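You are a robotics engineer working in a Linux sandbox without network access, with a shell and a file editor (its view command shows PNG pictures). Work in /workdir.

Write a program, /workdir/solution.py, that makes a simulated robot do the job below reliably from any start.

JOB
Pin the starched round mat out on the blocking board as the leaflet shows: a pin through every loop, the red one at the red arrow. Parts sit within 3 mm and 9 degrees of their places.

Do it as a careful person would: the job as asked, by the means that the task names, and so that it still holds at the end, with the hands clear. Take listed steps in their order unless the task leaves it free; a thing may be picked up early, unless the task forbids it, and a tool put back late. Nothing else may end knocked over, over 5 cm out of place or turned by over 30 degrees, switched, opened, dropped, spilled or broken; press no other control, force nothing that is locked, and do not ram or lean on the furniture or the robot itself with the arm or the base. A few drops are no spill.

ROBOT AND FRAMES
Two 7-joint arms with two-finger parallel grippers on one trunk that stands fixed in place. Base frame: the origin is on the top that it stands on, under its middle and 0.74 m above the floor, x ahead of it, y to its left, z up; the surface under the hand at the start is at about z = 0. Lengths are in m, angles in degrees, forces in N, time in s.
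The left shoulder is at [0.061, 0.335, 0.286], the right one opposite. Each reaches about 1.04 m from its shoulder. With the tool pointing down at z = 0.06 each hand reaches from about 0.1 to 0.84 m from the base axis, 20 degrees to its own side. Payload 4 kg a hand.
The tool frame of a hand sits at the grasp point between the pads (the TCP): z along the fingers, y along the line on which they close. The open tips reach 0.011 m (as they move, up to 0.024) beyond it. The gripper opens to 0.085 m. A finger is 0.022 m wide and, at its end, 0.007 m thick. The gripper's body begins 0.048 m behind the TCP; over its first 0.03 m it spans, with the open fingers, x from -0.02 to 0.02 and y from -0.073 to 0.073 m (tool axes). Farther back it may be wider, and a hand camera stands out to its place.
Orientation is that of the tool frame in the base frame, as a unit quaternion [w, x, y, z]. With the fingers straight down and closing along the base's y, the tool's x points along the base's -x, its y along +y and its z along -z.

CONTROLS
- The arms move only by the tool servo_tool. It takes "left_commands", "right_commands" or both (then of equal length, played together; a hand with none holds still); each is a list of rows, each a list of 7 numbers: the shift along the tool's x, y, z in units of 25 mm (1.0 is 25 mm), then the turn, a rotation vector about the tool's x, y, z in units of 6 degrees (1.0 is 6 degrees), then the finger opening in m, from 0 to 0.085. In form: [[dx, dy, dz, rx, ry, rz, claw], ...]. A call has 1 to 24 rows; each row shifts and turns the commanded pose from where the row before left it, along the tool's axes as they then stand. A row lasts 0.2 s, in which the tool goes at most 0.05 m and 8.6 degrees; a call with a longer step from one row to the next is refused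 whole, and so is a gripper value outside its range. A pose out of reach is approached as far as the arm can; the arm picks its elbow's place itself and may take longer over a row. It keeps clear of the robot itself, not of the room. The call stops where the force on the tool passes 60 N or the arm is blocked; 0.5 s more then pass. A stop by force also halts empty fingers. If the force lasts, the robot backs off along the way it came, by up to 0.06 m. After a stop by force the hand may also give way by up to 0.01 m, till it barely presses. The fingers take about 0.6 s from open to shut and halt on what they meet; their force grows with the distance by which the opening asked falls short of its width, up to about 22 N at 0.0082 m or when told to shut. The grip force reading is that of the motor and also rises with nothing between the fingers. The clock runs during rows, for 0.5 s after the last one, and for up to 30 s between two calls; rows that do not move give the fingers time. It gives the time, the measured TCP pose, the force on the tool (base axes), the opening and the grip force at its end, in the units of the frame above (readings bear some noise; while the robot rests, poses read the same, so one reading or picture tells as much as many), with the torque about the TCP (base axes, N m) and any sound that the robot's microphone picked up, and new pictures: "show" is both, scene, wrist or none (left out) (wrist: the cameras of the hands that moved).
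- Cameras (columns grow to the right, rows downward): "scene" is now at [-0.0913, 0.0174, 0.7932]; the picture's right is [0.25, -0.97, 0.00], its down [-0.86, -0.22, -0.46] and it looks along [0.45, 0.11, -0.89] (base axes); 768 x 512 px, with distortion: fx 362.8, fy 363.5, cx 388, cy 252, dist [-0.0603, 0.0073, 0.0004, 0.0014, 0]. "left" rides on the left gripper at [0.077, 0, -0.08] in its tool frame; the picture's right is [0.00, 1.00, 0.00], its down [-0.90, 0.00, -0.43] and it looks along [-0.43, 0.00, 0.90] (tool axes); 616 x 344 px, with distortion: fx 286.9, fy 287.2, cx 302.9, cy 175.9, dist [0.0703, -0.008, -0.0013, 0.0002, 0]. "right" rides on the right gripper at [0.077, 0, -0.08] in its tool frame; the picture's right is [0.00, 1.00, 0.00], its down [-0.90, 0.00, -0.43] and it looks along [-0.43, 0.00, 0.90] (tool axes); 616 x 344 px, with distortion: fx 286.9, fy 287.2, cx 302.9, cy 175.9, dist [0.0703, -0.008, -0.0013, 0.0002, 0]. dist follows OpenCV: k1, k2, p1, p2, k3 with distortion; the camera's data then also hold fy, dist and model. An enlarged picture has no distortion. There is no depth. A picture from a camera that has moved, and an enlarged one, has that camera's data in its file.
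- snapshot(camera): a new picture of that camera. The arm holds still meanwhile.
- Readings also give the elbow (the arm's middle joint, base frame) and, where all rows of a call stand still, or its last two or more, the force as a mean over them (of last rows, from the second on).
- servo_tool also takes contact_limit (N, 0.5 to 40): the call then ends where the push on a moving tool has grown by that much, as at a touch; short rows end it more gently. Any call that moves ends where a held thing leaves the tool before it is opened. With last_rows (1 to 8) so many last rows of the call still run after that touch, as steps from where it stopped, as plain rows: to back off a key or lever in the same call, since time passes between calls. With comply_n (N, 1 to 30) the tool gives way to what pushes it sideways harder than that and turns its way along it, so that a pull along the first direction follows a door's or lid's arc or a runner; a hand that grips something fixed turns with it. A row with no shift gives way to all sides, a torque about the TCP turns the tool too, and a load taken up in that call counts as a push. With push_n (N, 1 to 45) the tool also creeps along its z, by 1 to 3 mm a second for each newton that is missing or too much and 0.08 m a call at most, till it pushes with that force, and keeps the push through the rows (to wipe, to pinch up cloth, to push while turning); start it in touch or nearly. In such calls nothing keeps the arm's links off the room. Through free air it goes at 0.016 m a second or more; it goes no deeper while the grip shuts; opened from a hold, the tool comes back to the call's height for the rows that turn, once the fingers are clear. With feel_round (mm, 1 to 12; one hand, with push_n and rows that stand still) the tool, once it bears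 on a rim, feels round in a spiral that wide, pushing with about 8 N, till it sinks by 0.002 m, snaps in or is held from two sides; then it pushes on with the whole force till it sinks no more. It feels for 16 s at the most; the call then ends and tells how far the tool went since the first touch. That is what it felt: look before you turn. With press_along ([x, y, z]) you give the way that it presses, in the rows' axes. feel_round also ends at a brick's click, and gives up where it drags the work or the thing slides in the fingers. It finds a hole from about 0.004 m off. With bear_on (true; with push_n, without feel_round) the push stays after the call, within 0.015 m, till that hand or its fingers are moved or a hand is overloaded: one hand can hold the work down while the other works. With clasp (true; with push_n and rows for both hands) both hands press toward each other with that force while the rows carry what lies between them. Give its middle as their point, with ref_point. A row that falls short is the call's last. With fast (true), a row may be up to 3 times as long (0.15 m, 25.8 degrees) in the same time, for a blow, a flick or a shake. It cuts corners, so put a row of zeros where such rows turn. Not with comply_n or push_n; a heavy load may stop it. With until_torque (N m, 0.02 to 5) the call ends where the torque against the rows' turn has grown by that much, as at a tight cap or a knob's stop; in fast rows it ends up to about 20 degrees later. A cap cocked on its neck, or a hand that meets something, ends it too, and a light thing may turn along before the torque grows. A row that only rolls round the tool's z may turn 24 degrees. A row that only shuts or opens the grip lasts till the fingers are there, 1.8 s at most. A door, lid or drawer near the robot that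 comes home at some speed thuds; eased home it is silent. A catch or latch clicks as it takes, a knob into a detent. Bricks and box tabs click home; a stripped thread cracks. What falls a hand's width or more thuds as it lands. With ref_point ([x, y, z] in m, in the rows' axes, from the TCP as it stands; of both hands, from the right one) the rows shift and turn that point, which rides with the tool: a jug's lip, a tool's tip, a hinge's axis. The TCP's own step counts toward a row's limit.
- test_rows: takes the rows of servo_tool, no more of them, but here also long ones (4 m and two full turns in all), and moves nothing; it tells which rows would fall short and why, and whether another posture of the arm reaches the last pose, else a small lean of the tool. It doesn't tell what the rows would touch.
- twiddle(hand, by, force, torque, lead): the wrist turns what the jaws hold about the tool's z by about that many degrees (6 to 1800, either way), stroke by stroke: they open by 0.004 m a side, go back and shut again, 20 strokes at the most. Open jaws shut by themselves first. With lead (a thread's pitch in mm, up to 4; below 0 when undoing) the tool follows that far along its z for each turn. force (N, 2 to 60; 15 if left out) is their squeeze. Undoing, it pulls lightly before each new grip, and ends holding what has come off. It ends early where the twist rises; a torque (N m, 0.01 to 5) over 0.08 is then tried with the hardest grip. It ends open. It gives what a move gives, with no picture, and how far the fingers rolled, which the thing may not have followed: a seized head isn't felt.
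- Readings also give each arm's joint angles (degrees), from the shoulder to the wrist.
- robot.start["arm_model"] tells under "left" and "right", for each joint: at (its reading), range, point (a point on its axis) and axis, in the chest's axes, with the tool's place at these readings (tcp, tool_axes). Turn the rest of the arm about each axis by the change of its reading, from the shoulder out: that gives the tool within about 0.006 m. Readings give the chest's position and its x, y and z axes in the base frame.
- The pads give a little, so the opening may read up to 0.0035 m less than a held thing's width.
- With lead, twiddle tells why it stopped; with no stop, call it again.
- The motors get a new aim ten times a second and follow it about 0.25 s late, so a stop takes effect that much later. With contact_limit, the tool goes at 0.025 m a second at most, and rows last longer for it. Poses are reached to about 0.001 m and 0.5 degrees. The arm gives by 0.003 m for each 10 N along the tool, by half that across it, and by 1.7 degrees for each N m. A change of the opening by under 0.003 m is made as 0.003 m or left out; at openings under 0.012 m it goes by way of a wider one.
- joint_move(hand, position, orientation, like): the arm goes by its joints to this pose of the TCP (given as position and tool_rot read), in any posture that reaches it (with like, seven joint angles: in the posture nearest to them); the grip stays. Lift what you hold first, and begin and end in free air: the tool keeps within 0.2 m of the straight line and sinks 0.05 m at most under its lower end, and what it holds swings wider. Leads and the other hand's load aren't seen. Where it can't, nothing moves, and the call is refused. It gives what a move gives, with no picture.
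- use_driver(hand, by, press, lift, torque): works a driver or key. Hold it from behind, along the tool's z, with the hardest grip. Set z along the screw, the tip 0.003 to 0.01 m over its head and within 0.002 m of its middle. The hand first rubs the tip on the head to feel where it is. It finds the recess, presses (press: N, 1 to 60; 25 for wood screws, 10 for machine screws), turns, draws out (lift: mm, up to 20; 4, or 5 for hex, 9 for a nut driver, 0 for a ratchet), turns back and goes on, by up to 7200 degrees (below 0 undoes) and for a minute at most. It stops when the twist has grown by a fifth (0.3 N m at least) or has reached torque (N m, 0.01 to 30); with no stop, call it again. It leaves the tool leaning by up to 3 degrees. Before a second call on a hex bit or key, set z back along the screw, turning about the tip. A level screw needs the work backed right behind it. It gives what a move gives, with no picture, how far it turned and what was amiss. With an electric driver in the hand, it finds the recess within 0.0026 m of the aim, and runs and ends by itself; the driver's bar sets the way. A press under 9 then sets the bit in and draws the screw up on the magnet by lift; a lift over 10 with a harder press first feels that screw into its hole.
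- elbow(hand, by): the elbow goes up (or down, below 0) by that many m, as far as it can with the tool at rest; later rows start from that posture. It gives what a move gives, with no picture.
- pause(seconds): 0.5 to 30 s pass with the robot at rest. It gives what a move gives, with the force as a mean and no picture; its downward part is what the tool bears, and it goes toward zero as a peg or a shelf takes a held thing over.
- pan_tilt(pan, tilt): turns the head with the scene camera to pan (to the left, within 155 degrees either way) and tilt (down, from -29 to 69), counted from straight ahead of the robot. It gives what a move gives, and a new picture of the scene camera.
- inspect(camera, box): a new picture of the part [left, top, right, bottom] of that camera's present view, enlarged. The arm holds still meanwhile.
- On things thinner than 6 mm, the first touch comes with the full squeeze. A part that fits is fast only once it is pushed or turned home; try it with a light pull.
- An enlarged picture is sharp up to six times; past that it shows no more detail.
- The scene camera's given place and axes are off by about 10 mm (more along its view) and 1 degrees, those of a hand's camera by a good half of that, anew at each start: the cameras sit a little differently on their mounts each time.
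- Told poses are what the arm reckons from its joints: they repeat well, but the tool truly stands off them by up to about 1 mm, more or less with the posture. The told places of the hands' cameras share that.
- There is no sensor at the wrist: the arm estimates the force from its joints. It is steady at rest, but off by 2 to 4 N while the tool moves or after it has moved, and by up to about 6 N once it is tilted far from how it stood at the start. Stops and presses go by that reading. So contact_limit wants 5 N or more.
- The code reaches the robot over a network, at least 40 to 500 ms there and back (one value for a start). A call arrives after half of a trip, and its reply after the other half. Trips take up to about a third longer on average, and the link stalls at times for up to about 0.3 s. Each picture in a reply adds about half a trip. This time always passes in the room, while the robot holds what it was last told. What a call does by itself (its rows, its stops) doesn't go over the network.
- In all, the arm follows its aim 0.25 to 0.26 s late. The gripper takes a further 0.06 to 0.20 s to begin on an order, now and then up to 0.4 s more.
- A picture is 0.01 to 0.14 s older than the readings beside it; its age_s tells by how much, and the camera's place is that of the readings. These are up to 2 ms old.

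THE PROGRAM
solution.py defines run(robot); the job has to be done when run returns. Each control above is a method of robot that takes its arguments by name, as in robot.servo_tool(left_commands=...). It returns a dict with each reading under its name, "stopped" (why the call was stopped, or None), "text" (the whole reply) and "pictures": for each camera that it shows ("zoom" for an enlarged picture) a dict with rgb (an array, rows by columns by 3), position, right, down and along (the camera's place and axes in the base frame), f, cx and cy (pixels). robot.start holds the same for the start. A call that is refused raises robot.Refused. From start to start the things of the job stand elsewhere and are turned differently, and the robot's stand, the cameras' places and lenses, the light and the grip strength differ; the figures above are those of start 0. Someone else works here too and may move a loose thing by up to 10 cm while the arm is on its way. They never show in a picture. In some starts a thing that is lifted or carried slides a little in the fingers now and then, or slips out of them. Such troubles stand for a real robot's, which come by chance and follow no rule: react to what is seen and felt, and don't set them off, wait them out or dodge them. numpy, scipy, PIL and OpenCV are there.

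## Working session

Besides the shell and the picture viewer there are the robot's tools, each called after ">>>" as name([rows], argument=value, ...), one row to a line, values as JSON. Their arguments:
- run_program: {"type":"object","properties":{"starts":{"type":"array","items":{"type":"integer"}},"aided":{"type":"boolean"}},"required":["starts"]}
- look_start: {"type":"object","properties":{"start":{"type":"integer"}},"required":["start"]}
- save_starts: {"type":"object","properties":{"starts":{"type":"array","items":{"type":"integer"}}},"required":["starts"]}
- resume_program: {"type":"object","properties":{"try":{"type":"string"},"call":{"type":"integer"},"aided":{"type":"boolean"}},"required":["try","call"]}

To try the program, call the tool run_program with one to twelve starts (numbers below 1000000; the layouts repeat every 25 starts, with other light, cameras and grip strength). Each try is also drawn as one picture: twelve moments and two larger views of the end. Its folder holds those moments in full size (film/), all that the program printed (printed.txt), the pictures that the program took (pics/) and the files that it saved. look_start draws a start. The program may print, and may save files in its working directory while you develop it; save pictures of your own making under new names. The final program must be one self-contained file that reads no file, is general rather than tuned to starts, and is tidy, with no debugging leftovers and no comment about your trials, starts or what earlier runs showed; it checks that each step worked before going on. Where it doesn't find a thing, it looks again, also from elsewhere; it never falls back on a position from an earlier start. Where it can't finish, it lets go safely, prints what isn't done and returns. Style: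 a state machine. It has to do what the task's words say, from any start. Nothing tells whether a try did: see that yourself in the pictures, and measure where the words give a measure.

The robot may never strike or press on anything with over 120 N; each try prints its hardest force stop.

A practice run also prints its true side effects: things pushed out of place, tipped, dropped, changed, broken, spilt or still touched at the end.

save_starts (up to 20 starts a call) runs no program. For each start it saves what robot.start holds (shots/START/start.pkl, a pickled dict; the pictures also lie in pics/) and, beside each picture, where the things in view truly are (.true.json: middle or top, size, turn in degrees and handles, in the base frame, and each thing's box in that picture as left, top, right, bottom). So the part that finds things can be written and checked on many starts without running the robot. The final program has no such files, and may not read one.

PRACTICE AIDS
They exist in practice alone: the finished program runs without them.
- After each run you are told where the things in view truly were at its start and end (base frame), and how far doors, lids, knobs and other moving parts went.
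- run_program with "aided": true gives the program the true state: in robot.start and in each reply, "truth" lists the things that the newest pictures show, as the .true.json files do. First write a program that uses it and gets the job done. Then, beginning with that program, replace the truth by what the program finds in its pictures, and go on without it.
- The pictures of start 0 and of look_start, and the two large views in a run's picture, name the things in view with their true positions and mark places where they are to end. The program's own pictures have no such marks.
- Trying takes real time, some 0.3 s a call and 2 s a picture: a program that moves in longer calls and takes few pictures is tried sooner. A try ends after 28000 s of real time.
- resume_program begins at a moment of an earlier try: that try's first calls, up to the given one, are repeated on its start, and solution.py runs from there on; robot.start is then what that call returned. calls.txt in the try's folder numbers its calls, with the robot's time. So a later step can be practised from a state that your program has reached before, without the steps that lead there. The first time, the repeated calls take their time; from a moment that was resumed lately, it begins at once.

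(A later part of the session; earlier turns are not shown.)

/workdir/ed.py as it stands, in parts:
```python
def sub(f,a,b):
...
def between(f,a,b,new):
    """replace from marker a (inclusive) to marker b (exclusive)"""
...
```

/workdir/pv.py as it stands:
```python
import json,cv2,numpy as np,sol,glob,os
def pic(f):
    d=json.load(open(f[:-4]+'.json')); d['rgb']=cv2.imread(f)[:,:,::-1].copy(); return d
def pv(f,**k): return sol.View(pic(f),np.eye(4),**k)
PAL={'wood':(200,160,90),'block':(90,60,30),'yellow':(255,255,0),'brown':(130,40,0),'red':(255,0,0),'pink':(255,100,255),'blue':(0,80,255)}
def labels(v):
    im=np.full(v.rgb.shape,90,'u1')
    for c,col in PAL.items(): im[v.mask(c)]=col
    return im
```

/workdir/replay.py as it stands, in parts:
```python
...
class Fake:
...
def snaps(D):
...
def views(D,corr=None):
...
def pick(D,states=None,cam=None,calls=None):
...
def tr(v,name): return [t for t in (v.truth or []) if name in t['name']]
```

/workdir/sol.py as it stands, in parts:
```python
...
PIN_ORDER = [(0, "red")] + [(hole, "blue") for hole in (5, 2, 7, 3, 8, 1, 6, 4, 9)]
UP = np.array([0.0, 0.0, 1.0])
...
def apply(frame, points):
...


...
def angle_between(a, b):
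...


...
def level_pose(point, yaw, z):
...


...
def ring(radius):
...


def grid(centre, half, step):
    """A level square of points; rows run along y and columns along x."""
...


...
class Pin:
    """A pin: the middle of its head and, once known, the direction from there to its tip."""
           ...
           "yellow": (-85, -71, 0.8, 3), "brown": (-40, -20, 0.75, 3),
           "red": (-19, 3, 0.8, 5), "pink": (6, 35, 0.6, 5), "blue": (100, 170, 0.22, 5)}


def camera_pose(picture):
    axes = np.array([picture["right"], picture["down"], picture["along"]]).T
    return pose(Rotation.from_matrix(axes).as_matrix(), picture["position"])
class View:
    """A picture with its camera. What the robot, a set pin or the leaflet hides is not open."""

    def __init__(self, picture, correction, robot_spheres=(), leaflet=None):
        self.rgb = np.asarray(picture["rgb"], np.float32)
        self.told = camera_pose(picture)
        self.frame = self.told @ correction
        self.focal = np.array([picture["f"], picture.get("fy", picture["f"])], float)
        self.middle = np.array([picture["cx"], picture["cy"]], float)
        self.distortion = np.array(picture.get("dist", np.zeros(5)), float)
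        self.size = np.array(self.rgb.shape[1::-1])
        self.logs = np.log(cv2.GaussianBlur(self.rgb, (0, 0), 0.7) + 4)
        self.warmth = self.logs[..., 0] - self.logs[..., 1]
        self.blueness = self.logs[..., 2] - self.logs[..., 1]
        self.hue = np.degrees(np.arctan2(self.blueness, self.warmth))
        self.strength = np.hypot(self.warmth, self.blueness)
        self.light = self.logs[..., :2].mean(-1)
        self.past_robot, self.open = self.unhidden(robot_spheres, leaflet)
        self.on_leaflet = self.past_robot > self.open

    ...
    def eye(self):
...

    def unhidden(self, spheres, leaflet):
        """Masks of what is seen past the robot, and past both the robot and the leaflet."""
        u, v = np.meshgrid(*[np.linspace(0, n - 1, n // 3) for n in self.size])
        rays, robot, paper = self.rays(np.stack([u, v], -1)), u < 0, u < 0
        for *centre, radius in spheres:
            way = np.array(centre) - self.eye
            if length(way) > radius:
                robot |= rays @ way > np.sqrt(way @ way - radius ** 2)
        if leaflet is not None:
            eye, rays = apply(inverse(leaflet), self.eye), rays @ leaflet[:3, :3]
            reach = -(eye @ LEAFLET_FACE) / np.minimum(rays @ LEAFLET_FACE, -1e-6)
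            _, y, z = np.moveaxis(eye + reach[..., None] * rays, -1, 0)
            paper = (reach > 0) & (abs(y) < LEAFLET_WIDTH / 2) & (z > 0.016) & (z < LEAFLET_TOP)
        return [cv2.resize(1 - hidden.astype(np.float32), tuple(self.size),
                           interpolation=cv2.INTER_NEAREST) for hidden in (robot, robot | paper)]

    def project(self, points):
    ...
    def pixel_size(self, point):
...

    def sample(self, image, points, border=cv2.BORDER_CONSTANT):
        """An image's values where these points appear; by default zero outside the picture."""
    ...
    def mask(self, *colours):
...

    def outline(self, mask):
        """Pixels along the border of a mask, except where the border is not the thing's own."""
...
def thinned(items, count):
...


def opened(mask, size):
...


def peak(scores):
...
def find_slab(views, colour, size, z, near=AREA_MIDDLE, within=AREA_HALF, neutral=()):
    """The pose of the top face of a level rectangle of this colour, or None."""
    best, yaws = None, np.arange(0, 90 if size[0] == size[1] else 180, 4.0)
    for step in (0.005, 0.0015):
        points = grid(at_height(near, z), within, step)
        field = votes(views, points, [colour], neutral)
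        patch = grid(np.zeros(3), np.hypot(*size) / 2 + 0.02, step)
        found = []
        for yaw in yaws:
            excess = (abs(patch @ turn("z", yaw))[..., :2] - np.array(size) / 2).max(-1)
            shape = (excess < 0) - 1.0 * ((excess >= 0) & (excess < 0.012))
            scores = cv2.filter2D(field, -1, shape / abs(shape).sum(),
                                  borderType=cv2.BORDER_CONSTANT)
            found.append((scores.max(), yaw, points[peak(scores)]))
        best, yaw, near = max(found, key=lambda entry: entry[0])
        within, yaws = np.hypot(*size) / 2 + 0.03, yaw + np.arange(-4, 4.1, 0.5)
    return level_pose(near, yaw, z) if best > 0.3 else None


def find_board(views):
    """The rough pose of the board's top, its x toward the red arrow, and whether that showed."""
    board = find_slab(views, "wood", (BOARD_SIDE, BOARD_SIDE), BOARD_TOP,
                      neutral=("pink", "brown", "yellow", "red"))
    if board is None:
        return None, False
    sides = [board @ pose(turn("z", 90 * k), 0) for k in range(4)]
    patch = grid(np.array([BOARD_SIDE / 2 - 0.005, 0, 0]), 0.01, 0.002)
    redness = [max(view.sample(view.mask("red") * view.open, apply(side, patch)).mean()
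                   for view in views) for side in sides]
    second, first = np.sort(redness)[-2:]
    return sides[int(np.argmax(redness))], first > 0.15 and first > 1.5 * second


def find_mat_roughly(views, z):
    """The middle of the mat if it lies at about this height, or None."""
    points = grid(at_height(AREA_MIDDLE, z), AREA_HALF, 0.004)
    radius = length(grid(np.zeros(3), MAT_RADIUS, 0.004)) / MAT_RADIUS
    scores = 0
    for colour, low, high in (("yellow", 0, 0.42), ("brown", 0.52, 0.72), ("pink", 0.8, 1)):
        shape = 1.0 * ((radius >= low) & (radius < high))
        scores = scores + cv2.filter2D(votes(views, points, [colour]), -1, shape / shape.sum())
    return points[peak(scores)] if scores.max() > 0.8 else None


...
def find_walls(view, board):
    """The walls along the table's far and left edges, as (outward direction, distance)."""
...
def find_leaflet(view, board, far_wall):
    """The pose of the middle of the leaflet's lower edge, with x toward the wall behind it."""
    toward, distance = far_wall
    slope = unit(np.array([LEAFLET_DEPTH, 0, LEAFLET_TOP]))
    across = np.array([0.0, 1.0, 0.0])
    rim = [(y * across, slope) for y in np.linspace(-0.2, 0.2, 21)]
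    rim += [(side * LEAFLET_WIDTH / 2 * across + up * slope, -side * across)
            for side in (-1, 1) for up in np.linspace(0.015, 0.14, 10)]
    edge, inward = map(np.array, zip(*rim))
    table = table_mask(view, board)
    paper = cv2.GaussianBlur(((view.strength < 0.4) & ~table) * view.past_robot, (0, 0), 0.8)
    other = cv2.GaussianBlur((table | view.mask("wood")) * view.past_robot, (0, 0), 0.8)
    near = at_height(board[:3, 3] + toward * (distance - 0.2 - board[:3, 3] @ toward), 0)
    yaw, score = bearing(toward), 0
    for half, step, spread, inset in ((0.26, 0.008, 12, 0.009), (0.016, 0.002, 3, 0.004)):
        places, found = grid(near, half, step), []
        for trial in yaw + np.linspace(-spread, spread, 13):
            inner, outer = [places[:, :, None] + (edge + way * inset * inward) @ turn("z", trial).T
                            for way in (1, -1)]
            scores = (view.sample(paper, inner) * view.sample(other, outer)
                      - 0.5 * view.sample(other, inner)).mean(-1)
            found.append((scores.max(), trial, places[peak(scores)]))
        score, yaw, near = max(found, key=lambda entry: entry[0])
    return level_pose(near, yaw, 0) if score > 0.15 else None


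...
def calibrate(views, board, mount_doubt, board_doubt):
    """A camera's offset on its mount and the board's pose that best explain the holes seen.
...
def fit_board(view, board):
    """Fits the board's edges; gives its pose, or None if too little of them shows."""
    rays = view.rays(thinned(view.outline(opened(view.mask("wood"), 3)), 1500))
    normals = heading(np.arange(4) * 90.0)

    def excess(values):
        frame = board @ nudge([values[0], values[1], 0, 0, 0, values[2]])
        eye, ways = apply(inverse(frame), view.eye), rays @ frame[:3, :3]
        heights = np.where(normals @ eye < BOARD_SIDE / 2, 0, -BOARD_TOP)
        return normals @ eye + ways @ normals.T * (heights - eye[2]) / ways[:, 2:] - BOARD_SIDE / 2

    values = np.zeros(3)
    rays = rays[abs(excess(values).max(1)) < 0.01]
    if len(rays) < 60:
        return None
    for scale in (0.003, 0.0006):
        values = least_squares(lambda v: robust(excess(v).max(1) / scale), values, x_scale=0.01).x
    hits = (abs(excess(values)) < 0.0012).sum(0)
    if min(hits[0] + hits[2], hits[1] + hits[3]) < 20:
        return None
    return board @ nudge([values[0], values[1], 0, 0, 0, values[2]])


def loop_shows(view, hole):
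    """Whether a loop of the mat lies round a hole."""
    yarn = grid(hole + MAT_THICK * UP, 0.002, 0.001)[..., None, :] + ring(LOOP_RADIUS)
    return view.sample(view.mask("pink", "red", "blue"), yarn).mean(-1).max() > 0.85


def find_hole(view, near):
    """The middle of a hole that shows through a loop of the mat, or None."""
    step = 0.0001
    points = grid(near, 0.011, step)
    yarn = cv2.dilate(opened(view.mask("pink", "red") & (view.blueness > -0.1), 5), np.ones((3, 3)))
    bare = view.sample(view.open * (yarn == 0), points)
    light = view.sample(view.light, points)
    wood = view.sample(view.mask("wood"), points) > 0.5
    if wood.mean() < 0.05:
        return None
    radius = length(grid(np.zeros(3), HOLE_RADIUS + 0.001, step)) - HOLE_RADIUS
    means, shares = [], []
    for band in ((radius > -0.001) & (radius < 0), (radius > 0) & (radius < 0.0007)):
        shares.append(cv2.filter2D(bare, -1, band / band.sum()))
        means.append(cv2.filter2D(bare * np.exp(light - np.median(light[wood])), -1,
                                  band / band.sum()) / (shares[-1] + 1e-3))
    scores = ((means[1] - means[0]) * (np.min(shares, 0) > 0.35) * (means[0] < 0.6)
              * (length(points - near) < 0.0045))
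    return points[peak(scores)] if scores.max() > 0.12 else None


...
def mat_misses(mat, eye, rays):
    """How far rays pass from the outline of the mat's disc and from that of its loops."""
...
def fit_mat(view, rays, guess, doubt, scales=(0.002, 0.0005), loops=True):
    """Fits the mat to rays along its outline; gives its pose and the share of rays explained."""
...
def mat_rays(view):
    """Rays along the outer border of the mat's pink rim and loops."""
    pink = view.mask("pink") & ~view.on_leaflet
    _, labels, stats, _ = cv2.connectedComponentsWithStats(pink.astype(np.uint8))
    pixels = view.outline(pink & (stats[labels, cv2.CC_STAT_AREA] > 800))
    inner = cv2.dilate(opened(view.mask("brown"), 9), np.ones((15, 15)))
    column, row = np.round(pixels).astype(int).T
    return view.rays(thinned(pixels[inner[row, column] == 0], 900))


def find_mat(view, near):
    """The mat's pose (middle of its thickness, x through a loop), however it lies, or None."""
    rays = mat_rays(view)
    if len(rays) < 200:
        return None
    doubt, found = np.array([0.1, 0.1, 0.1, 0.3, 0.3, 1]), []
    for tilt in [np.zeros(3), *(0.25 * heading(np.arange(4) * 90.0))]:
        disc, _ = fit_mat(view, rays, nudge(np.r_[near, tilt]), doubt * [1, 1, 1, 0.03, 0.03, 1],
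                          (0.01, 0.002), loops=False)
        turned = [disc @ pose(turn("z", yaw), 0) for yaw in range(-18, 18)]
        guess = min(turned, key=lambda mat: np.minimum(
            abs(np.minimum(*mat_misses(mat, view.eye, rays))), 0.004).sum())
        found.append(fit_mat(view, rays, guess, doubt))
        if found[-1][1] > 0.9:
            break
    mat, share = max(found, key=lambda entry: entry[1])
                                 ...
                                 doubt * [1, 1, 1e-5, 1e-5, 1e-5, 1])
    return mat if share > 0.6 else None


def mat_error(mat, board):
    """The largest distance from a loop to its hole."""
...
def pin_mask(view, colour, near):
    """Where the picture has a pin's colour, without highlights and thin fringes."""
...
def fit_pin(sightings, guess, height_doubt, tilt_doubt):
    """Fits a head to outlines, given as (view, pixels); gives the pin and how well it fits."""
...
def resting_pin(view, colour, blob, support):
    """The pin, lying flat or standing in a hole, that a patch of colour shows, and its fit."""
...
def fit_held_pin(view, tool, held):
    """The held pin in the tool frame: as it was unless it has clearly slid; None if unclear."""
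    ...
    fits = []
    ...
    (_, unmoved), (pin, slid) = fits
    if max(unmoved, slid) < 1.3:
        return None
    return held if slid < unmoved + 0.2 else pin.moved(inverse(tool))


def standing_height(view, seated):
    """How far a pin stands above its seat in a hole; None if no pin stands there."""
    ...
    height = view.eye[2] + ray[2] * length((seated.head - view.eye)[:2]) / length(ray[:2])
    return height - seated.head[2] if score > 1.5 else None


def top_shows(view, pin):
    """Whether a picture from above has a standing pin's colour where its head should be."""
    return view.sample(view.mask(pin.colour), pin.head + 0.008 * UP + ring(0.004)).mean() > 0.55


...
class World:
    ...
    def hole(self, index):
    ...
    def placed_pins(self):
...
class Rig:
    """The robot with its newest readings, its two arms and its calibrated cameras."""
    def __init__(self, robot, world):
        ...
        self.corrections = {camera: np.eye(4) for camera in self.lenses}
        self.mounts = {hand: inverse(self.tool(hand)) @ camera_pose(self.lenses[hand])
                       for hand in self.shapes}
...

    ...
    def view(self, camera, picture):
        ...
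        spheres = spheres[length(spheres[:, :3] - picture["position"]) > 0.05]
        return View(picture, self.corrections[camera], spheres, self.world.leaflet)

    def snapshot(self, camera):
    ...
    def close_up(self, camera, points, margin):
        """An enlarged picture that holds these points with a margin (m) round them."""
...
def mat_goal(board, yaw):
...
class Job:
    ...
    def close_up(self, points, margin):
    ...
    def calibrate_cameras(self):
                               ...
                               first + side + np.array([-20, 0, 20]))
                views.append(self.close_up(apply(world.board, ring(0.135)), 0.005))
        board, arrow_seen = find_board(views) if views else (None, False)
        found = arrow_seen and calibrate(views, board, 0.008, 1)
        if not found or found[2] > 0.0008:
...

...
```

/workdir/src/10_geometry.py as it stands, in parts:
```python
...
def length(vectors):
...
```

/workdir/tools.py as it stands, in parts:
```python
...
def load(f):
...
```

View /tmp/m104.png

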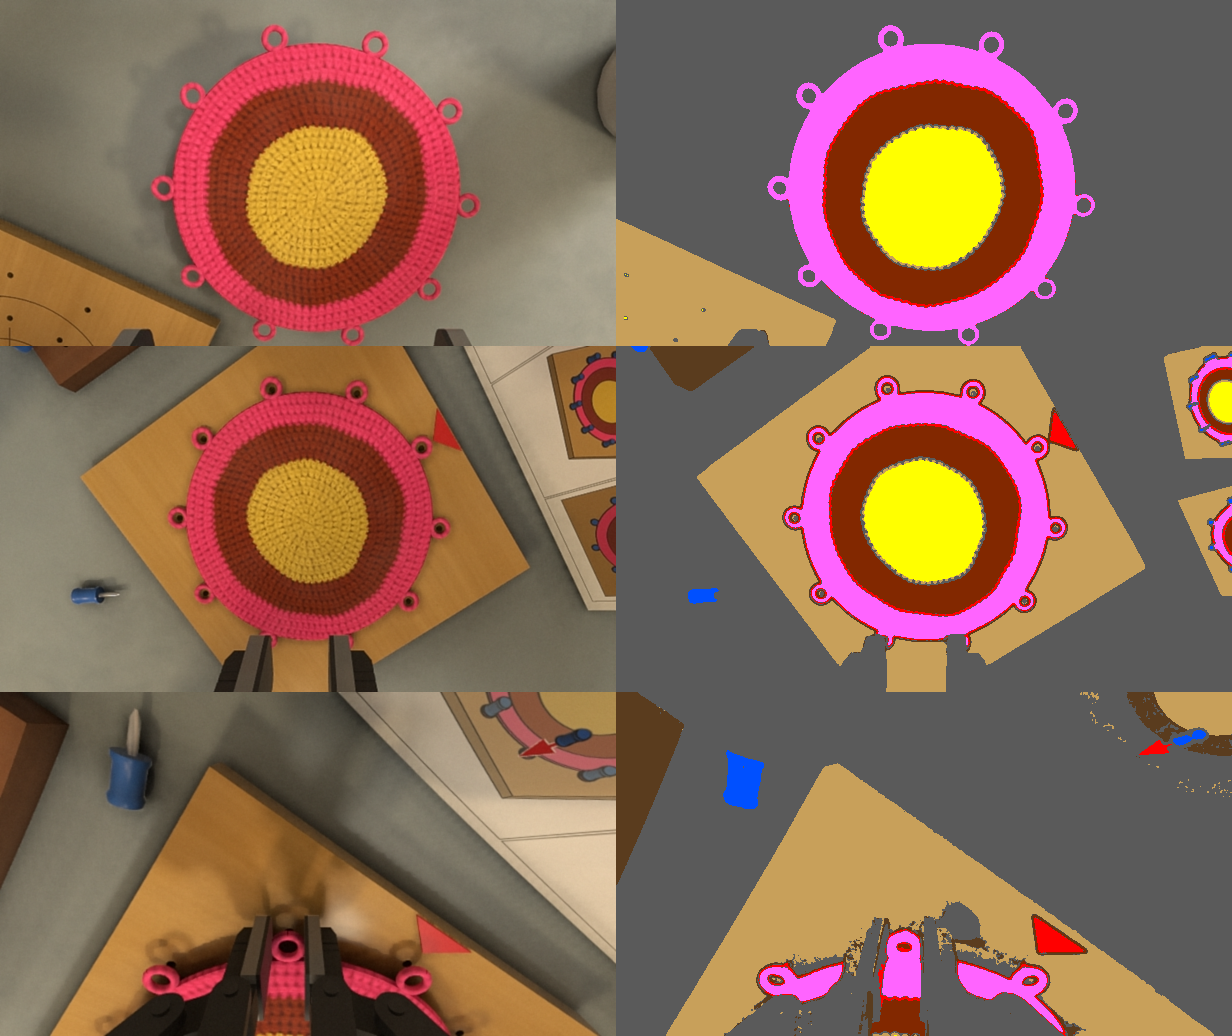

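```bash
cd /workdir && export OMP_NUM_THREADS=1 OPENBLAS_NUM_THREADS=1 && cat >> pv.py <<'EOF'
def files(D): return sorted(glob.glob(D+'/pics/*.png'),key=lambda f:int(os.path.basename(f).split('_')[0]))
def is_scene(f): return json.load(open(f[:-4]+'.json'))['position'][2]>0.7
def calib(D):
    """recompute the hand camera's calibration from a try's pictures"""
    fs=[f for f in files(D) if 'zoom' in f]
    hand=[]
    for f in fs:
        if not is_scene(f): hand.append(f)
        elif hand: break
    vs=[pv(f) for f in hand]
    b,_=sol.find_board(vs); c,b,e=sol.calibrate(vs,b,0.008,1)
    return c,b,vs
EOF
python - <<'EOF'
from pv import *
D='runs/014_start104'
c,b,vs=calib(D)
for f in ('071','079','081'):
    v=sol.View(pic(f'{D}/pics/{f}_zoom.png'),c)
    v.open[285:]=0
    rays=sol.mat_rays(v)
    pts=v.eye+rays*(0.022-v.eye[2])/rays[:,2:]; rays=rays[sol.length(pts-b[:3,3])<0.13]
    mat,share=sol.fit_mat(v,rays,sol.mat_goal(b,0),np.array([.1,.1,1e-6,1e-6,1e-6,1]))
    d,l=sol.mat_misses(mat,v.eye,rays); m=np.minimum(d,l)
    print(f,'share',round(share,2),'miss mm',np.round(np.percentile(m,[10,25,50,75,90])*1e3,2),'px mm',v.pixel_size(b[:3,3])*1e3,'err',sol.mat_error(mat,b))
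EOF
cat > casts.py <<'EOF'
from pv import *
import sys
rows=[]
for D in sorted(glob.glob('runs/01[1-4]_start*')):
    fs=[f for f in files(D) if 'zoom' in f][:14]
    row=[]
    for scene in (False,True):
        vs=[pv(f) for f in fs if is_scene(f)==scene]
        for c in ('grey','wood','pink','brown','yellow','blue','block'):
            ms=[(v.strength<0.3)&(v.light>3.8) if c=='grey' else sol.opened(v.mask(c),5)>0 for v in vs]
            row+= [np.median(np.concatenate([getattr(v,a)[m] for v,m in zip(vs,ms)])) for a in ('warmth','blueness','light')]
    rows.append(row); print(D[5:],np.round(row[:9],2),np.round(row[21:30],2),flush=True)
np.save('/tmp/casts.npy',rows)
EOF
python casts.py
```

```text
071 share 0.58 miss mm [-1.44 -1.11 -0.66 -0.34  0.01] px mm 0.8023223859850801 err 0.0007116864947640953
079 share 0.66 miss mm [-1.21 -0.94 -0.62 -0.34  0.02] px mm 0.7511747361189202 err 0.0005701171861599865
081 share 0.59 miss mm [-1.47 -1.12 -0.69 -0.35 -0.01] px mm 0.8032756557728998 err 0.00073763658028538
011_start1 [ 0.01 -0.09  4.65  0.31 -0.63  4.86  1.24  0.38  4.58] [ 0.06 -0.12  4.73  0.37 -0.67  4.94  1.29  0.35  4.62]
011_start11 [ 0.02 -0.06  4.61  0.33 -0.6   4.83  1.25  0.41  4.58] [-0.01 -0.05  4.63  0.3  -0.59  4.81  1.22  0.43  4.53]
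011_start20 [ 0.04 -0.11  4.75  0.34 -0.64  4.92  1.27  0.37  4.65] [ 0.   -0.07  4.81  0.3  -0.62  4.89  1.21  0.4   4.64]
011_start3 [ 0.   -0.09  4.59  0.31 -0.63  4.78  1.24  0.39  4.5 ] [ 0.04 -0.1   4.58  0.36 -0.65  4.8   1.28  0.38  4.52]
011_start6 [ 0.06 -0.11  4.78  0.35 -0.65  4.99  1.26  0.37  4.76] [ 0.05 -0.11  4.81  0.35 -0.66  4.99  1.25  0.36  4.73]
011_start7 [ 0.01 -0.12  4.84  0.29 -0.64  5.09  1.2   0.36  4.84] [ 0.05 -0.13  4.82  0.34 -0.69  4.92  1.26  0.35  4.68]
012_start10 [ 0.02 -0.08  4.62  0.33 -0.62  4.82  1.25  0.4   4.57] [ 0.02 -0.08  4.61  0.33 -0.63  4.82  1.25  0.39  4.57]
012_start12 [ 0.02 -0.13  4.64  0.34 -0.68  4.77  1.26  0.35  4.55] [-0.   -0.13  4.69  0.32 -0.69  4.81  1.24  0.34  4.56]
012_start13 [ 0.01 -0.14  4.59  0.33 -0.69  4.72  1.26  0.34  4.51] [ 0.01 -0.13  4.63  0.32 -0.69  4.81  1.25  0.34  4.53]
012_start14 [ 0.03 -0.07  4.57  0.34 -0.61  4.73  1.26  0.41  4.51] [-0.01 -0.03  4.44  0.31 -0.59  4.62  1.24  0.45  4.37]
012_start17 [ 0.02 -0.15  4.72  0.32 -0.69  4.87  1.24  0.34  4.63] [ 0.08 -0.18  4.74  0.39 -0.74  4.91  1.31  0.29  4.68]
012_start2 [ 0.05 -0.1   4.82  0.35 -0.64  4.93  1.27  0.37  4.69] [ 0.05 -0.11  4.69  0.36 -0.67  4.84  1.28  0.36  4.57]
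012_start23 [ 0.05 -0.14  4.7   0.36 -0.68  4.82  1.29  0.34  4.57] [ 0.02 -0.11  4.54  0.35 -0.67  4.7   1.28  0.37  4.44]
012_start24 [ 0.04 -0.1   4.76  0.34 -0.64  4.96  1.25  0.38  4.7 ] [ 0.   -0.08  4.67  0.31 -0.64  4.86  1.24  0.4   4.55]
012_start4 [ 0.01 -0.1   4.57  0.32 -0.64  4.77  1.26  0.38  4.46] [-0.01 -0.08  4.49  0.31 -0.64  4.7   1.24  0.39  4.42]
012_start5 [ 0.06 -0.12  4.8   0.34 -0.65  5.01  1.26  0.35  4.73] [ 0.04 -0.12  4.73  0.33 -0.67  4.93  1.25  0.35  4.65]
012_start8 [ 0.01 -0.08  4.83  0.31 -0.64  4.98  1.21  0.38  4.74] [ 0.02 -0.13  4.82  0.33 -0.7   4.97  1.24  0.34  4.71]
012_start9 [ 0.   -0.08  4.6   0.31 -0.62  4.76  1.23  0.41  4.51] [-0.02 -0.06  4.63  0.3  -0.62  4.78  1.22  0.41  4.49]
013_start15 [-0.   -0.12  4.54  0.31 -0.67  4.71  1.25  0.35  4.45] [-0.03 -0.09  4.39  0.29 -0.66  4.56  1.24  0.39  4.27]
013_start16 [ 0.05 -0.11  4.68  0.35 -0.65  4.93  1.28  0.36  4.56] [ 0.04 -0.14  4.64  0.35 -0.69  4.86  1.27  0.34  4.53]
013_start18 [ 0.05 -0.12  4.62  0.36 -0.66  4.83  1.27  0.36  4.57] [ 0.02 -0.1   4.72  0.34 -0.65  4.89  1.25  0.36  4.61]
013_start19 [ 0.03 -0.1   4.46  0.34 -0.65  4.67  1.29  0.39  4.38] [ 0.02 -0.09  4.66  0.34 -0.64  4.84  1.25  0.37  4.57]
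013_start22 [ 0.05 -0.1   4.64  0.36 -0.65  4.77  1.28  0.37  4.56] [ 0.07 -0.14  4.32  0.4  -0.74  4.46  1.37  0.35  4.18]
013_start29 [ 0.04 -0.14  4.71  0.34 -0.68  4.89  1.27  0.35  4.61] [ 0.04 -0.12  4.71  0.34 -0.68  4.9   1.26  0.35  4.65]
014_start100 [ 0.05 -0.11  4.58  0.37 -0.66  4.72  1.3   0.38  4.51] [ 0.04 -0.11  4.63  0.36 -0.66  4.79  1.29  0.37  4.53]
014_start101 [-0.04 -0.07  4.69  0.26 -0.61  4.92  1.19  0.39  4.59] [ 0.01 -0.1   4.58  0.32 -0.66  4.8   1.26  0.37  4.47]
014_start102 [ 0.03 -0.14  4.74  0.33 -0.69  4.87  1.26  0.33  4.57] [ 0.1  -0.17  4.77  0.41 -0.73  4.91  1.34  0.3   4.64]
014_start103 [ 0.05 -0.1   4.49  0.36 -0.64  4.66  1.29  0.4   4.44] [ 0.05 -0.11  4.55  0.37 -0.66  4.76  1.3   0.37  4.49]
014_start104 [ 0.05 -0.16  4.83  0.35 -0.71  5.01  1.26  0.32  4.74] [ 0.03 -0.15  4.8   0.33 -0.7   4.97  1.25  0.32  4.71]
014_start105 [ 0.03 -0.1   4.83  0.32 -0.64  5.04  1.25  0.37  4.72] [ 0.06 -0.11  4.73  0.35 -0.67  4.96  1.28  0.36  4.62]
014_start106 [ 0.06 -0.12  4.59  0.37 -0.67  4.76  1.3   0.37  4.51] [ 0.05 -0.11  4.32  0.37 -0.69  4.54  1.31  0.38  4.29]
014_start107 [ 0.07 -0.1   4.64  0.37 -0.63  4.91  1.3   0.39  4.59] [ 0.05 -0.08  4.77  0.35 -0.62  4.86  1.27  0.4   4.61]
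014_start108 [-0.   -0.05  4.75  0.31 -0.6   4.89  1.22  0.42  4.63] [ 0.03 -0.06  4.81  0.34 -0.62  4.96  1.24  0.41  4.7 ]
014_start109 [ 0.05 -0.12  4.6   0.36 -0.67  4.78  1.28  0.36  4.55] [ 0.   -0.1   4.63  0.32 -0.66  4.78  1.24  0.37  4.5 ]
014_start110 [-0.01 -0.09  4.68  0.3  -0.63  4.87  1.21  0.4   4.65] [ 0.02 -0.11  4.85  0.32 -0.65  5.07  1.22  0.35  4.8 ]
014_start111 [ 0.03 -0.1   4.55  0.33 -0.63  4.76  1.26  0.38  4.53] [ 0.02 -0.11  4.74  0.33 -0.66  4.9   1.24  0.36  4.63]
```

```bash
cd /workdir && export OMP_NUM_THREADS=1 OPENBLAS_NUM_THREADS=1 && cat dev_rec.py dev_trace.py && cat > matedge.py <<'EOF'
from replay import *
import sys,collections
from sol import *
def rays_of(view,kind):
    pink = view.mask("pink") & ~view.on_leaflet
    _, labels, stats, _ = cv2.connectedComponentsWithStats(pink.astype(np.uint8))
    rim=pink & (stats[labels, cv2.CC_STAT_AREA] > 800)
    if kind==1: rim=(cv2.dilate(rim.astype('u1'),np.ones((5,5)))>0)&(view.hue>-19)&(view.hue<35)&(view.strength>0.6)
    if kind==2: rim=(cv2.dilate(rim.astype('u1'),np.ones((5,5)))>0)&(view.hue>-8)&(view.hue<35)&(view.strength>0.6)
    if kind==3: rim=(cv2.dilate(rim.astype('u1'),np.ones((5,5)))>0)&(view.warmth+view.blueness>0.7)
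    if kind==4: rim=(cv2.dilate(rim.astype('u1'),np.ones((5,5)))>0)&(view.warmth+0.7*view.blueness>0.72)
    pixels = view.outline(rim)
    inner = cv2.dilate(opened(view.mask("brown"), 9), np.ones((15, 15)))
    column, row = np.round(pixels).astype(int).T
    return view.rays(thinned(pixels[inner[row, column] == 0], 900))
res=collections.defaultdict(list)
for D in sorted(glob.glob('runs/01[123]_start*')):
    for v in pick(D,states=['check_mat','locate_mat','grip_mat','check_all'],cam='left'):
        t=tr(v,'round mat')
        if not t or t[0]['tilt']>0.5: continue
        t=t[0]; true=level_pose(t['centre'],t['yaw']+90,t['centre'][2])
        key=(v.state if v.state!='locate_mat' else 'locate',round(t['centre'][2],3))
        row=[]
        for kind in range(5):
            rays=rays_of(v,kind)
            if len(rays)<50: break
            mat,share=fit_mat(v,rays,true,np.array([.1,.1,1e-6,1e-6,1e-6,1]))
            d,l=mat_misses(mat,v.eye,rays); m=np.minimum(d,l)
            row.append((share,np.median(d[d<l])*1e3,np.median(l[l<d])*1e3,length((mat-true)[:2,3])*1e3))
        else: res[key].append(row)
for k,r in res.items():
    r=np.array(r); print(k,len(r))
    for kind in range(5): print('  ',kind,'share min/mean %.2f %.2f'%(r[:,kind,0].min(),r[:,kind,0].mean()),'disc %.2f±%.2f loop %.2f±%.2f'%(r[:,kind,1].mean(),r[:,kind,1].std(),r[:,kind,2].mean(),r[:,kind,2].std()),'err mean/max %.2f %.2f'%(r[:,kind,3].mean(),r[:,kind,3].max()))
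EOF
time python matedge.py
```

```text
import pickle as _pk, time as _tm, traceback as _tb
class _Rec:
    def __init__(s, robot):
        s.r=robot; s.Refused=robot.Refused; s.start=robot.start; s.log=[('start',{},s.strip(robot.start))]; s.truth=robot.start.get('truth'); s.npic=0
    def strip(s,r):
        r=dict(r); r['pictures']={c:{k:v for k,v in p.items() if k!='rgb'} for c,p in (r.get('pictures') or {}).items()}; return r
    def __getattr__(s,n):
        def f(**kw):
            try: r=getattr(s.r,n)(**kw)
            except s.Refused as e:
                s.log.append((n,kw,str(e))); raise
            s.log.append((n,kw,s.strip(r)))
            if r.get('truth'): s.truth=r['truth']
            return r
        return f
_run0=run
def run(robot):
    global REC
    REC=rec=_Rec(robot); t0=_tm.time()
    try: _run0(rec)
    except Exception: print(_tb.format_exc())
    _pk.dump(rec.log,open('log.pkl','wb'))
    print('real',round(_tm.time()-t0),'cpu',round(_tm.process_time()))


def _wrap_states():
    import functools
    for n in ['survey_room','calibrate_cameras','locate_mat','grip_mat','lay_mat','check_mat','search_pins','inspect_pin','grip_pin','lay_pin','set_pin','insert','check_pin','press_pin','check_all','recover']:
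        if not hasattr(Job,n): continue
        def mk(f):
            @functools.wraps(f)
            def g(self,*a):
                TR.write(f"[{len(REC.log)-1}] t={self.rig.readings['t']} {f.__name__}\n"); TR.flush()
                SNAP.append((len(REC.log)-1,f.__name__,_pk.dumps(dict(corr=self.rig.corrections,world={k:([vars(p) for p in v] if k=='loose' else v) for k,v in vars(self.world).items()},held=self.held and vars(self.held),pin=self.pin and vars(self.pin),args=a))))
                try: return f(self,*a)
                except Setback as e:
                    TR.write(f"   SETBACK {e}\n"); raise
                except Exception:
                    print(_tb.format_exc()); raise
                finally: _pk.dump(SNAP,open('snap.pkl','wb'))
            return g
        setattr(Job,n,mk(getattr(Job,n)))
    def spy(n,fmt):
        f=globals()[n]
        def g(*a,**k):
            r=f(*a,**k); TR.write(f"   {n} {fmt(a,r)}\n"); TR.flush(); return r
        globals()[n]=g
    spy('mat_error',lambda a,r:round(r*1000,2))
    spy('standing_height',lambda a,r:r and round(r*1000,1))
    spy('loop_shows',lambda a,r:r)
    spy('calibrate',lambda a,r:r and (len(a[0]),(r[0][:3,3]*1000).round(1),r[1][:2,3].round(4),bearing(r[1][:3,0]).round(2),round(r[2]*1000,2)))
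    spy('find_hole',lambda a,r:None if r is None else ((r-a[1])*1000).round(1))
    spy('fit_held_pin',lambda a,r:r and (((r.tip-a[2].tip)*1000).round(1),round(held_angle(r)-held_angle(a[2]),1)))
TR=open('trace.txt','w'); SNAP=[]
_wrap_states()
('locate', 0.048) 25
   0 share min/mean 0.93 0.98 disc -0.03±0.12 loop 0.01±0.08 err mean/max 0.83 3.07
   1 share min/mean 0.91 0.96 disc 0.14±0.11 loop 0.12±0.06 err mean/max 0.85 3.16
   2 share min/mean 0.91 0.96 disc 0.13±0.12 loop 0.10±0.06 err mean/max 0.85 3.16
   3 share min/mean 0.94 0.98 disc 0.07±0.12 loop 0.06±0.06 err mean/max 0.85 3.11
   4 share min/mean 0.95 0.98 disc 0.03±0.12 loop 0.00±0.07 err mean/max 0.85 3.12
('grip_mat', 0.048) 25
   0 share min/mean 0.76 0.88 disc -0.04±0.10 loop 0.13±0.10 err mean/max 1.10 2.60
   1 share min/mean 0.70 0.83 disc 0.06±0.09 loop 0.25±0.08 err mean/max 1.16 2.95
   2 share min/mean 0.69 0.83 disc 0.05±0.09 loop 0.23±0.09 err mean/max 1.14 2.94
   3 share min/mean 0.73 0.86 disc 0.02±0.08 loop 0.20±0.07 err mean/max 1.12 2.82
   4 share min/mean 0.74 0.87 disc 0.01±0.09 loop 0.18±0.08 err mean/max 1.12 2.82
('check_mat', 0.022) 66
   0 share min/mean 0.61 0.75 disc -0.59±0.09 loop -0.42±0.08 err mean/max 0.90 1.94
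   1 share min/mean 0.80 0.87 disc 0.19±0.06 loop 0.41±0.06 err mean/max 0.80 2.20
   2 share min/mean 0.90 0.95 disc -0.11±0.07 loop 0.11±0.05 err mean/max 0.81 2.13
   3 share min/mean 0.87 0.93 disc -0.05±0.06 loop 0.13±0.05 err mean/max 0.80 2.17
   4 share min/mean 0.85 0.92 disc -0.02±0.07 loop 0.16±0.05 err mean/max 0.80 2.18
('grip_mat', 0.022) 21
   0 share min/mean 0.91 0.95 disc -0.32±0.06 loop -0.09±0.06 err mean/max 0.90 2.11
   1 share min/mean 0.91 0.96 disc -0.06±0.03 loop 0.36±0.05 err mean/max 0.99 1.87
   2 share min/mean 0.96 0.98 disc -0.14±0.03 loop 0.20±0.04 err mean/max 0.90 1.94
   3 share min/mean 0.95 0.97 disc -0.11±0.03 loop 0.22±0.04 err mean/max 0.90 1.94
   4 share min/mean 0.94 0.97 disc -0.10±0.03 loop 0.23±0.04 err mean/max 0.91 1.92
('check_all', 0.022) 27
   0 share min/mean 0.55 0.73 disc -0.32±0.23 loop nan±nan err mean/max 0.99 2.80
   1 share min/mean 0.93 0.98 disc 0.13±0.11 loop nan±nan err mean/max 1.00 2.85
   2 share min/mean 0.92 0.99 disc -0.06±0.07 loop nan±nan err mean/max 0.97 2.85
   3 share min/mean 0.92 0.99 disc -0.03±0.06 loop nan±nan err mean/max 0.97 2.86
   4 share min/mean 0.93 0.99 disc -0.01±0.06 loop nan±nan err mean/max 0.98 2.86
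('locate', 0.022) 3
   0 share min/mean 0.82 0.86 disc -0.42±0.05 loop -0.37±0.06 err mean/max 0.78 1.00
   1 share min/mean 0.94 0.95 disc 0.23±0.05 loop 0.35±0.01 err mean/max 0.51 0.75
   2 share min/mean 0.98 0.99 disc -0.03±0.02 loop 0.11±0.01 err mean/max 0.58 0.81
   3 share min/mean 0.97 0.98 disc 0.05±0.03 loop 0.14±0.01 err mean/max 0.51 0.73
   4 share min/mean 0.98 0.98 disc 0.08±0.04 loop 0.15±0.03 err mean/max 0.49 0.69
numpy/_core/fromnumeric.py:3860: RuntimeWarning: Mean of empty slice.
  return _methods._mean(a, axis=axis, dtype=dtype,
numpy/_core/_methods.py:144: RuntimeWarning: invalid value encountered in scalar divide
  ret = ret.dtype.type(ret / rcount)

real	0m28.642s
user	0m28.389s
sys	0m0.899s
```

```bash
cd /workdir && export OMP_NUM_THREADS=1 OPENBLAS_NUM_THREADS=1 && python - <<'EOF'
from pv import *
T=np.array([0.335,0,-0.65])
def wb(v):
    w=sol.opened(v.mask('wood'),5)>0; l=v.logs[w]; return (T-np.median(l-l[:,[1]],0))[[0,2]], w.sum()
def quality(v):
    g=v.rgb[...,1]; r=g-cv2.GaussianBlur(g,(0,0),2); w=cv2.erode((v.strength<0.3).astype('u1'),np.ones((9,9)))>0
    noise=1.48*np.median(abs(r[w&(g>60)]))
    # edge width on the board's border
    wood=sol.opened(v.mask('wood'),7); e=(cv2.dilate(wood,np.ones((3,3)))>wood)
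    c=v.rgb[...,0]-v.rgb[...,2]; gr=np.hypot(*np.gradient(c)); gm=cv2.dilate(gr,np.ones((3,3))); rg=cv2.dilate(cv2.blur(c,(3,3)),np.ones((9,9)))-cv2.erode(cv2.blur(c,(3,3)),np.ones((9,9)))
    return noise, np.median(rg[e]/gm[e])/2.5
d=[];q=[]
for D in sorted(glob.glob('runs/01[1-4]_start*')):
    fs=[f for f in files(D) if 'zoom' in f]
    a,n=wb(pv(D+'/pics/000_scene.png')); b,_=wb(pv(fs[0])); hs=[pv(f) for f in fs[1:5]]; h=np.array([wb(v)[0] for v in hs])
    d.append(np.r_[a-b,h[0]-h.mean(0)]); q.append(np.r_[np.mean([quality(v) for v in hs],0),quality(pv(fs[0]))])
    if D.endswith('104'): print('104',q[-1])
d=np.array(d);q=np.array(q);print(d.min(0),d.max(0)); print(np.percentile(q,[0,25,50,75,100],axis=0).round(2))
EOF
```

```text
104 [1.2343541 1.3140364 1.8751801 1.224733 ]
[-0.00146008 -0.0622704  -0.00714689  0.00261995] [ 0.00669384 -0.0063746   0.0006395   0.01640236]
[[0.84 1.14 0.79 1.16]
 [1.1  1.23 1.07 1.23]
 [1.57 1.28 1.41 1.26]
 [1.94 1.33 1.88 1.3 ]
 [2.7  1.41 2.57 1.35]]
```

```bash
cd /workdir && export OMP_NUM_THREADS=1 OPENBLAS_NUM_THREADS=1 && grep -n "\.rgb" src/*.py; python - <<'EOF'
from ed import *
sub('30_view.py','''"blue": (100, 170, 0.22, 5)}
''','''"blue": (100, 170, 0.22, 5)}

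# The logarithms of red, green and blue, less that of green, of the board's wood in plain light.
WOOD_TINT = (0.335, 0, -0.65)
''')
sub('30_view.py','robot_spheres=(), leaflet=None):','robot_spheres=(), leaflet=None, cast=0):')
between('30_view.py','''        self.warmth = self.logs[..., 0]''','''    def unhidden''','''        self.remove_cast(cast)
        self.past_robot, self.open = self.unhidden(robot_spheres, leaflet)
        self.on_leaflet = self.past_robot > self.open

    @property
    def eye(self):
        return self.frame[:3, 3]

    def remove_cast(self, cast):
        """Takes a colour cast out of the picture and works out the colours that are left."""
        self.logs = self.logs - np.float32(cast)
        self.warmth = self.logs[..., 0] - self.logs[..., 1]
        self.blueness = self.logs[..., 2] - self.logs[..., 1]
        self.hue = np.degrees(np.arctan2(self.blueness, self.warmth))
        self.strength = np.hypot(self.warmth, self.blueness)
        self.light = self.logs[..., :2].mean(-1)

''')
sub('50_parts.py','''    pixels = view.outline(pink & (stats[labels, cv2.CC_STAT_AREA] > 800))
''','''    rim = cv2.dilate(np.uint8(pink & (stats[labels, cv2.CC_STAT_AREA] > 800)), np.ones((5, 5)))
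    mostly_pink = (view.hue > -8) & (view.hue < 35) & (view.strength > 0.65)
    pixels = view.outline(mostly_pink & (rim > 0))
''')
sub('70_arm.py','''        self.mounts = {''','''        self.casts = {camera: np.zeros(3) for camera in self.lenses}
        self.mounts = {''')
sub('70_arm.py','''        return View(picture, self.corrections[camera], spheres, self.world.leaflet)
''','''        return View(picture, self.corrections[camera], spheres, self.world.leaflet,
                    self.casts[camera])

    def balance(self, camera, view):
        """Learns a camera's colour cast from the board's wood, and takes it out of this view."""
        top = apply(self.world.board, grid(np.zeros(3), 0.11, 0.005))
        wood = view.sample(view.logs, top)[view.sample(view.mask("wood"), top) > 0.99]
        if len(wood) > 100:
            cast = np.median(wood - wood[:, [1]], 0) - WOOD_TINT
            self.casts[camera] += cast
            view.remove_cast(cast)
''')
sub('80_job.py','''                continue
            close = rig.close_up("scene", apply(world.board, ring(0.14)), 0.005)
''','''                continue
            rig.balance("scene", wide)
            close = rig.close_up("scene", apply(world.board, ring(0.14)), 0.005)
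''')
sub('80_job.py','''                views.append(self.close_up(apply(world.board, ring(0.135)), 0.005))
''','''                views.append(self.close_up(apply(world.board, ring(0.135)), 0.005))
                rig.balance(self.arm.hand, views[-1])
''')
EOF
./build.sh; python lint.py | grep -v trial
cat > audit.py <<'EOF'
"""Margins of every picture check under degraded pictures."""
import sys,re,collections,types,copy
import replay
from replay import *
src=open('sol.py').read()
for a,name,expr in [("    return level_pose(near, yaw, z) if best > 0.3","slab_'+colour+'","best"),
  ("    return sides[int(np.argmax(redness))]","arrow","first"),("    return points[peak(scores)] if scores.max() > 0.8","matrough","scores.max()"),
  ("    return level_pose(near, yaw, 0) if score > 0.15","leaflet","score"),("    return points[peak(scores)] if scores.max() > 0.12","hole","scores.max()"),
  ("    return mat if share >","matshare","share"),("    if max(unmoved, slid) <","held","max(unmoved,slid)"),("    return held if slid <","-slid","unmoved-slid"),
  ("    return height - seated.head[2] if","standing","score"),("    if min(hits[0]","hits","min(hits[0] + hits[2], hits[1] + hits[3])"),
  ('    return view.sample(view.mask("pink", "red", "blue"), yarn)',"loop",'view.sample(view.mask("pink", "red", "blue"), yarn).mean(-1).max()'),
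  ("    return view.sample(view.mask(pin.colour), pin.head + 0.008","top","view.sample(view.mask(pin.colour), pin.head + 0.008 * UP + ring(0.004)).mean()")]:
    assert src.count(a)==1,a
    src=src.replace(a,f"    LOG('{name}',{expr})\n"+a)
exec(src,vars(sol))
from sol import *
R=collections.defaultdict(lambda:collections.defaultdict(list)); cur=[None,None]
def LOG(n,v): R[n][cur[0]].append((float(v),cur[1]))
sol.LOG=LOG
rng=np.random.default_rng(0)
P={'plain':(0,0,1,(0,0)),'soft_dark':(0.8,2.5,0.75,(0.02,-0.02)),'soft_bright':(0.8,2,1.2,(-0.02,0.02))}
def degrade(v,p,base):
    b,n,g,c=P[p]; w=copy.copy(v); im=v.rgb
    if b: im=cv2.GaussianBlur(im,(0,0),b)
    im=np.clip(im*g*np.exp([c[0],0,c[1]])+rng.normal(0,1,im.shape)*n,0,255).astype('f4')
    w.rgb=im; w.logs=np.log(cv2.GaussianBlur(im,(0,0),0.7)+4); w.remove_cast(base); w.world=copy.deepcopy(v.world); return w
runs=sorted(glob.glob('runs/01[12]_start*'))[int(sys.argv[1])::2]
for D in runs:
    V=list(pick(D,states=['survey_room','calibrate_cameras'])); rig=sol.Rig(Fake(D),V[-1].world)
    rig.balance('scene',copy.copy(V[-2])); rig.balance('left',copy.copy(V[-3])); casts=rig.casts
    for p in P:
        cur[:]=p,(D,0)
        hs=[degrade(v,p,casts['left']) for v in V if v.cam=='left']; b,ok=find_board(hs); f=calibrate(hs,b,0.008,1)
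        LOG('-cal_hand',-f[2]*1e3 if f else -9); LOG('-cal_board',-length((f[1]-V[-1].world.board)[:3,3])*1e3 if f else -9)
        f=calibrate([degrade(V[-2],p,casts['scene'])],V[-1].world.board,0.01,1e-5); LOG('-cal_scene',-f[2]*1e3 if f else -9)
        w=degrade(V[-1],p,casts['scene']); walls=find_walls(w,w.world.board)
        if p=='plain': w0=walls
        LOG('-walls',-max(abs((a[1]-a[0]@w.world.board[:3,3])-(b[1]-b[0]@w.world.board[:3,3])) for a,b in zip(walls,w0))*1e3 if walls else -999)
        if walls: find_leaflet(w,w.world.board,walls[0])
    last=None
    for v0 in pick(D,states=['locate_mat','check_mat','check_all','inspect_pin','grip_pin','set_pin','check_pin']):
        S=[s for s in snaps(D) if s[0]<v0.call][-1][0]; first=S!=last; last=S
        for p in P:
            cur[:]=p,(D,v0.call); v=degrade(v0,p,casts[v0.cam]); w=v.world
            if v.cam=='scene':
                if v.state=='locate_mat' and not first: find_mat_roughly([v],0.035)
                continue
            if v.state in('check_mat','check_all') and first:
                fit_board(v,w.board); find_mat(v,w.mat[:3,3])
                if v.state=='check_all': [top_shows(v,s) for s in w.placed_pins()]
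            if v.state=='check_pin':
                h=standing_height(v,w.placed_pins()[-1]); LOG('-height',-(h or 0)*1e3)
            if v.state=='set_pin':
                i=next(e for e in PIN_ORDER if e[0] not in w.placed)[0]
                if first:
                    loop_shows(v,w.hole(i)); h=find_hole(v,w.hole(i))
                    if p=='plain': h0=h
                    if h is not None and h0 is not None: LOG('-holeshift',-length(h-h0)*1e3)
                else: fit_held_pin(v,v.tool,Pin(**v.snap['held']))
            if v.state=='grip_pin':
                pin=Pin(**v.snap['pin']); f,s=fit_pin([(v,v.outline(pin_mask(v,pin.colour,pin.head)))],pin,1e-4,0.004 if pin.axis[2]>-0.95 else 0.02)
                LOG('gripshare',s); LOG('-gripturn',-angle_between(f.axis,pin.axis))
            if v.state=='inspect_pin' and first:
                pin=Pin(**v.snap['pin']); mask=pin_mask(v,pin.colour,pin.head); n,lab,_,mid=cv2.connectedComponentsWithStats(mask.astype('u1'))
                if n<2: continue
                k=1+np.argmin(length(mid[1:]-v.project(pin.head)))
                f,s=resting_pin(v,pin.colour,lab==k,w.support); LOG('restshare',s)
                if p=='plain': f0=f
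                LOG('-restturn',-angle_between(f.axis,f0.axis))
pickle.dump({k:dict(v) for k,v in R.items()},open(f'/tmp/audit{sys.argv[1]}.pkl','wb'))
EOF
cat > auditrep.py <<'EOF'
import pickle,numpy as np
A=[pickle.load(open(f'/tmp/audit{i}.pkl','rb')) for i in (0,1)]
for n in A[0]:
    s=-1 if n[0]=='-' else 1; out=f'{n:11s}'
    for p in A[0][n]:
        r=sorted(A[0][n][p]+A[1][n][p]); v=np.array([x[0] for x in r])
        out+=f' | {len(v):3d} '+' '.join('%6.2f'%(s*x) for x in np.percentile(v,[0,2,10,50]))
    print(out, r[0][1][0][5:],r[0][1][1])
EOF
time (python audit.py 0 & python audit.py 1; wait) && python auditrep.py
```

```text
src/30_view.py:18:        self.rgb = np.asarray(picture["rgb"], np.float32)
src/30_view.py:24:        self.size = np.array(self.rgb.shape[1::-1])
src/30_view.py:25:        self.logs = np.log(cv2.GaussianBlur(self.rgb, (0, 0), 0.7) + 4)
never read: ['_', '__init__']
undefined: set()
look 1736 print(f"{state.__name__}: {setback}")
look 2282 print("Not done: " + "; ".join(undone) if undone else "Done: the mat is pinned out.")
slab_wood   |  18   0.81   0.82   0.85   0.92 |  18   0.80   0.82   0.85   0.92 |  18   0.80   0.82   0.85   0.92 012_start4 0
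arrow       |  18   0.28   0.32   0.41   0.44 |  18   0.27   0.31   0.41   0.43 |  18   0.27   0.32   0.41   0.44 012_start4 0
-cal_hand   |  18   0.36   0.35   0.28   0.20 |  18   0.37   0.35   0.28   0.20 |  18   0.37   0.36   0.29   0.20 012_start5 0
-cal_board  |  18  16.90  16.07  13.89   8.59 |  18  16.90  16.07  13.89   8.59 |  18  16.90  16.07  13.90   8.59 011_start20 0
-cal_scene  |  18   0.03   0.03   0.03   0.02 |  18   0.03   0.03   0.03   0.03 |  18   0.03   0.03   0.03   0.03 012_start12 0
-walls      |  18  -0.00  -0.00   0.00   0.00 |  18   2.74   2.49   2.00   0.00 |  18   3.56   3.03   2.00   0.00 012_start5 0
leaflet     |  18   0.46   0.47   0.50   0.63 |  18   0.41   0.42   0.45   0.59 |  18   0.45   0.46   0.49   0.59 011_start11 0
matrough    |  19   2.83   2.83   2.84   2.86 |  19   2.76   2.76   2.77   2.80 |  19   2.81   2.82   2.83   2.84 011_start20 28
hits        |  62  74.00  78.00 127.00 146.00 |  62  72.00  74.22 125.00 148.00 |  62  74.00  77.22 125.10 144.00 012_start5 472
matshare    |  62   0.90   0.92   0.94   0.96 |  62   0.86   0.89   0.91   0.94 |  62   0.86   0.88   0.90   0.93 012_start4 102
restshare   | 208   0.38   0.76   0.88   1.00 | 208   0.00   0.73   0.85   1.00 | 208   0.40   0.75   0.88   1.00 012_start10 73
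-restturn   | 208   0.00   0.00   0.00   0.00 | 208  47.06   0.89   0.40   0.11 | 208  88.56   1.41   0.27   0.10 012_start8 357
gripshare   | 293   0.00   0.64   0.77   0.83 | 293   0.00   0.60   0.72   0.83 | 293   0.00   0.64   0.78   0.85 011_start11 433
-gripturn   | 293  10.20   4.45   3.24   0.18 | 293   9.35   4.35   3.10   0.19 | 293  10.25   4.35   3.21   0.18 011_start6 491
loop        | 182   1.00   1.00   1.00   1.00 | 182   1.00   1.00   1.00   1.00 | 182   1.00   1.00   1.00   1.00 011_start1 115
hole        | 182   0.19   0.20   0.24   0.32 | 182   0.18   0.19   0.23   0.30 | 182   0.19   0.20   0.23   0.31 012_start4 375
-holeshift  | 182  -0.00   0.00  -0.00   0.00 | 182   0.28   0.10   0.10   0.00 | 182   0.10   0.10   0.10   0.00 011_start20 279
held        | 181   1.70   1.79   1.94   2.52 | 181   1.64   1.69   1.83   2.38 | 181   1.64   1.74   1.85   2.41 012_start4 225
-slid       | 181   0.13   0.08   0.03  -0.00 | 181   0.16   0.08   0.04  -0.00 | 181   0.15   0.09   0.05  -0.00 012_start14 211
standing    | 180   1.47   1.61   1.70   1.98 | 180   1.44   1.56   1.62   1.90 | 180   1.43   1.56   1.64   1.93 011_start7 500
-height     | 180   2.01   1.55   1.15   0.32 | 180   2.01   1.57   1.15   0.32 | 180   2.01   1.57   1.15   0.32 011_start3 373
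top         | 180   0.00   0.02   0.96   1.00 | 180   0.00   0.00   0.95   1.00 | 180   0.00   0.04   0.96   1.00 012_start4 444
real	4m17.915s
user	8m29.495s
sys	0m2.427s
```

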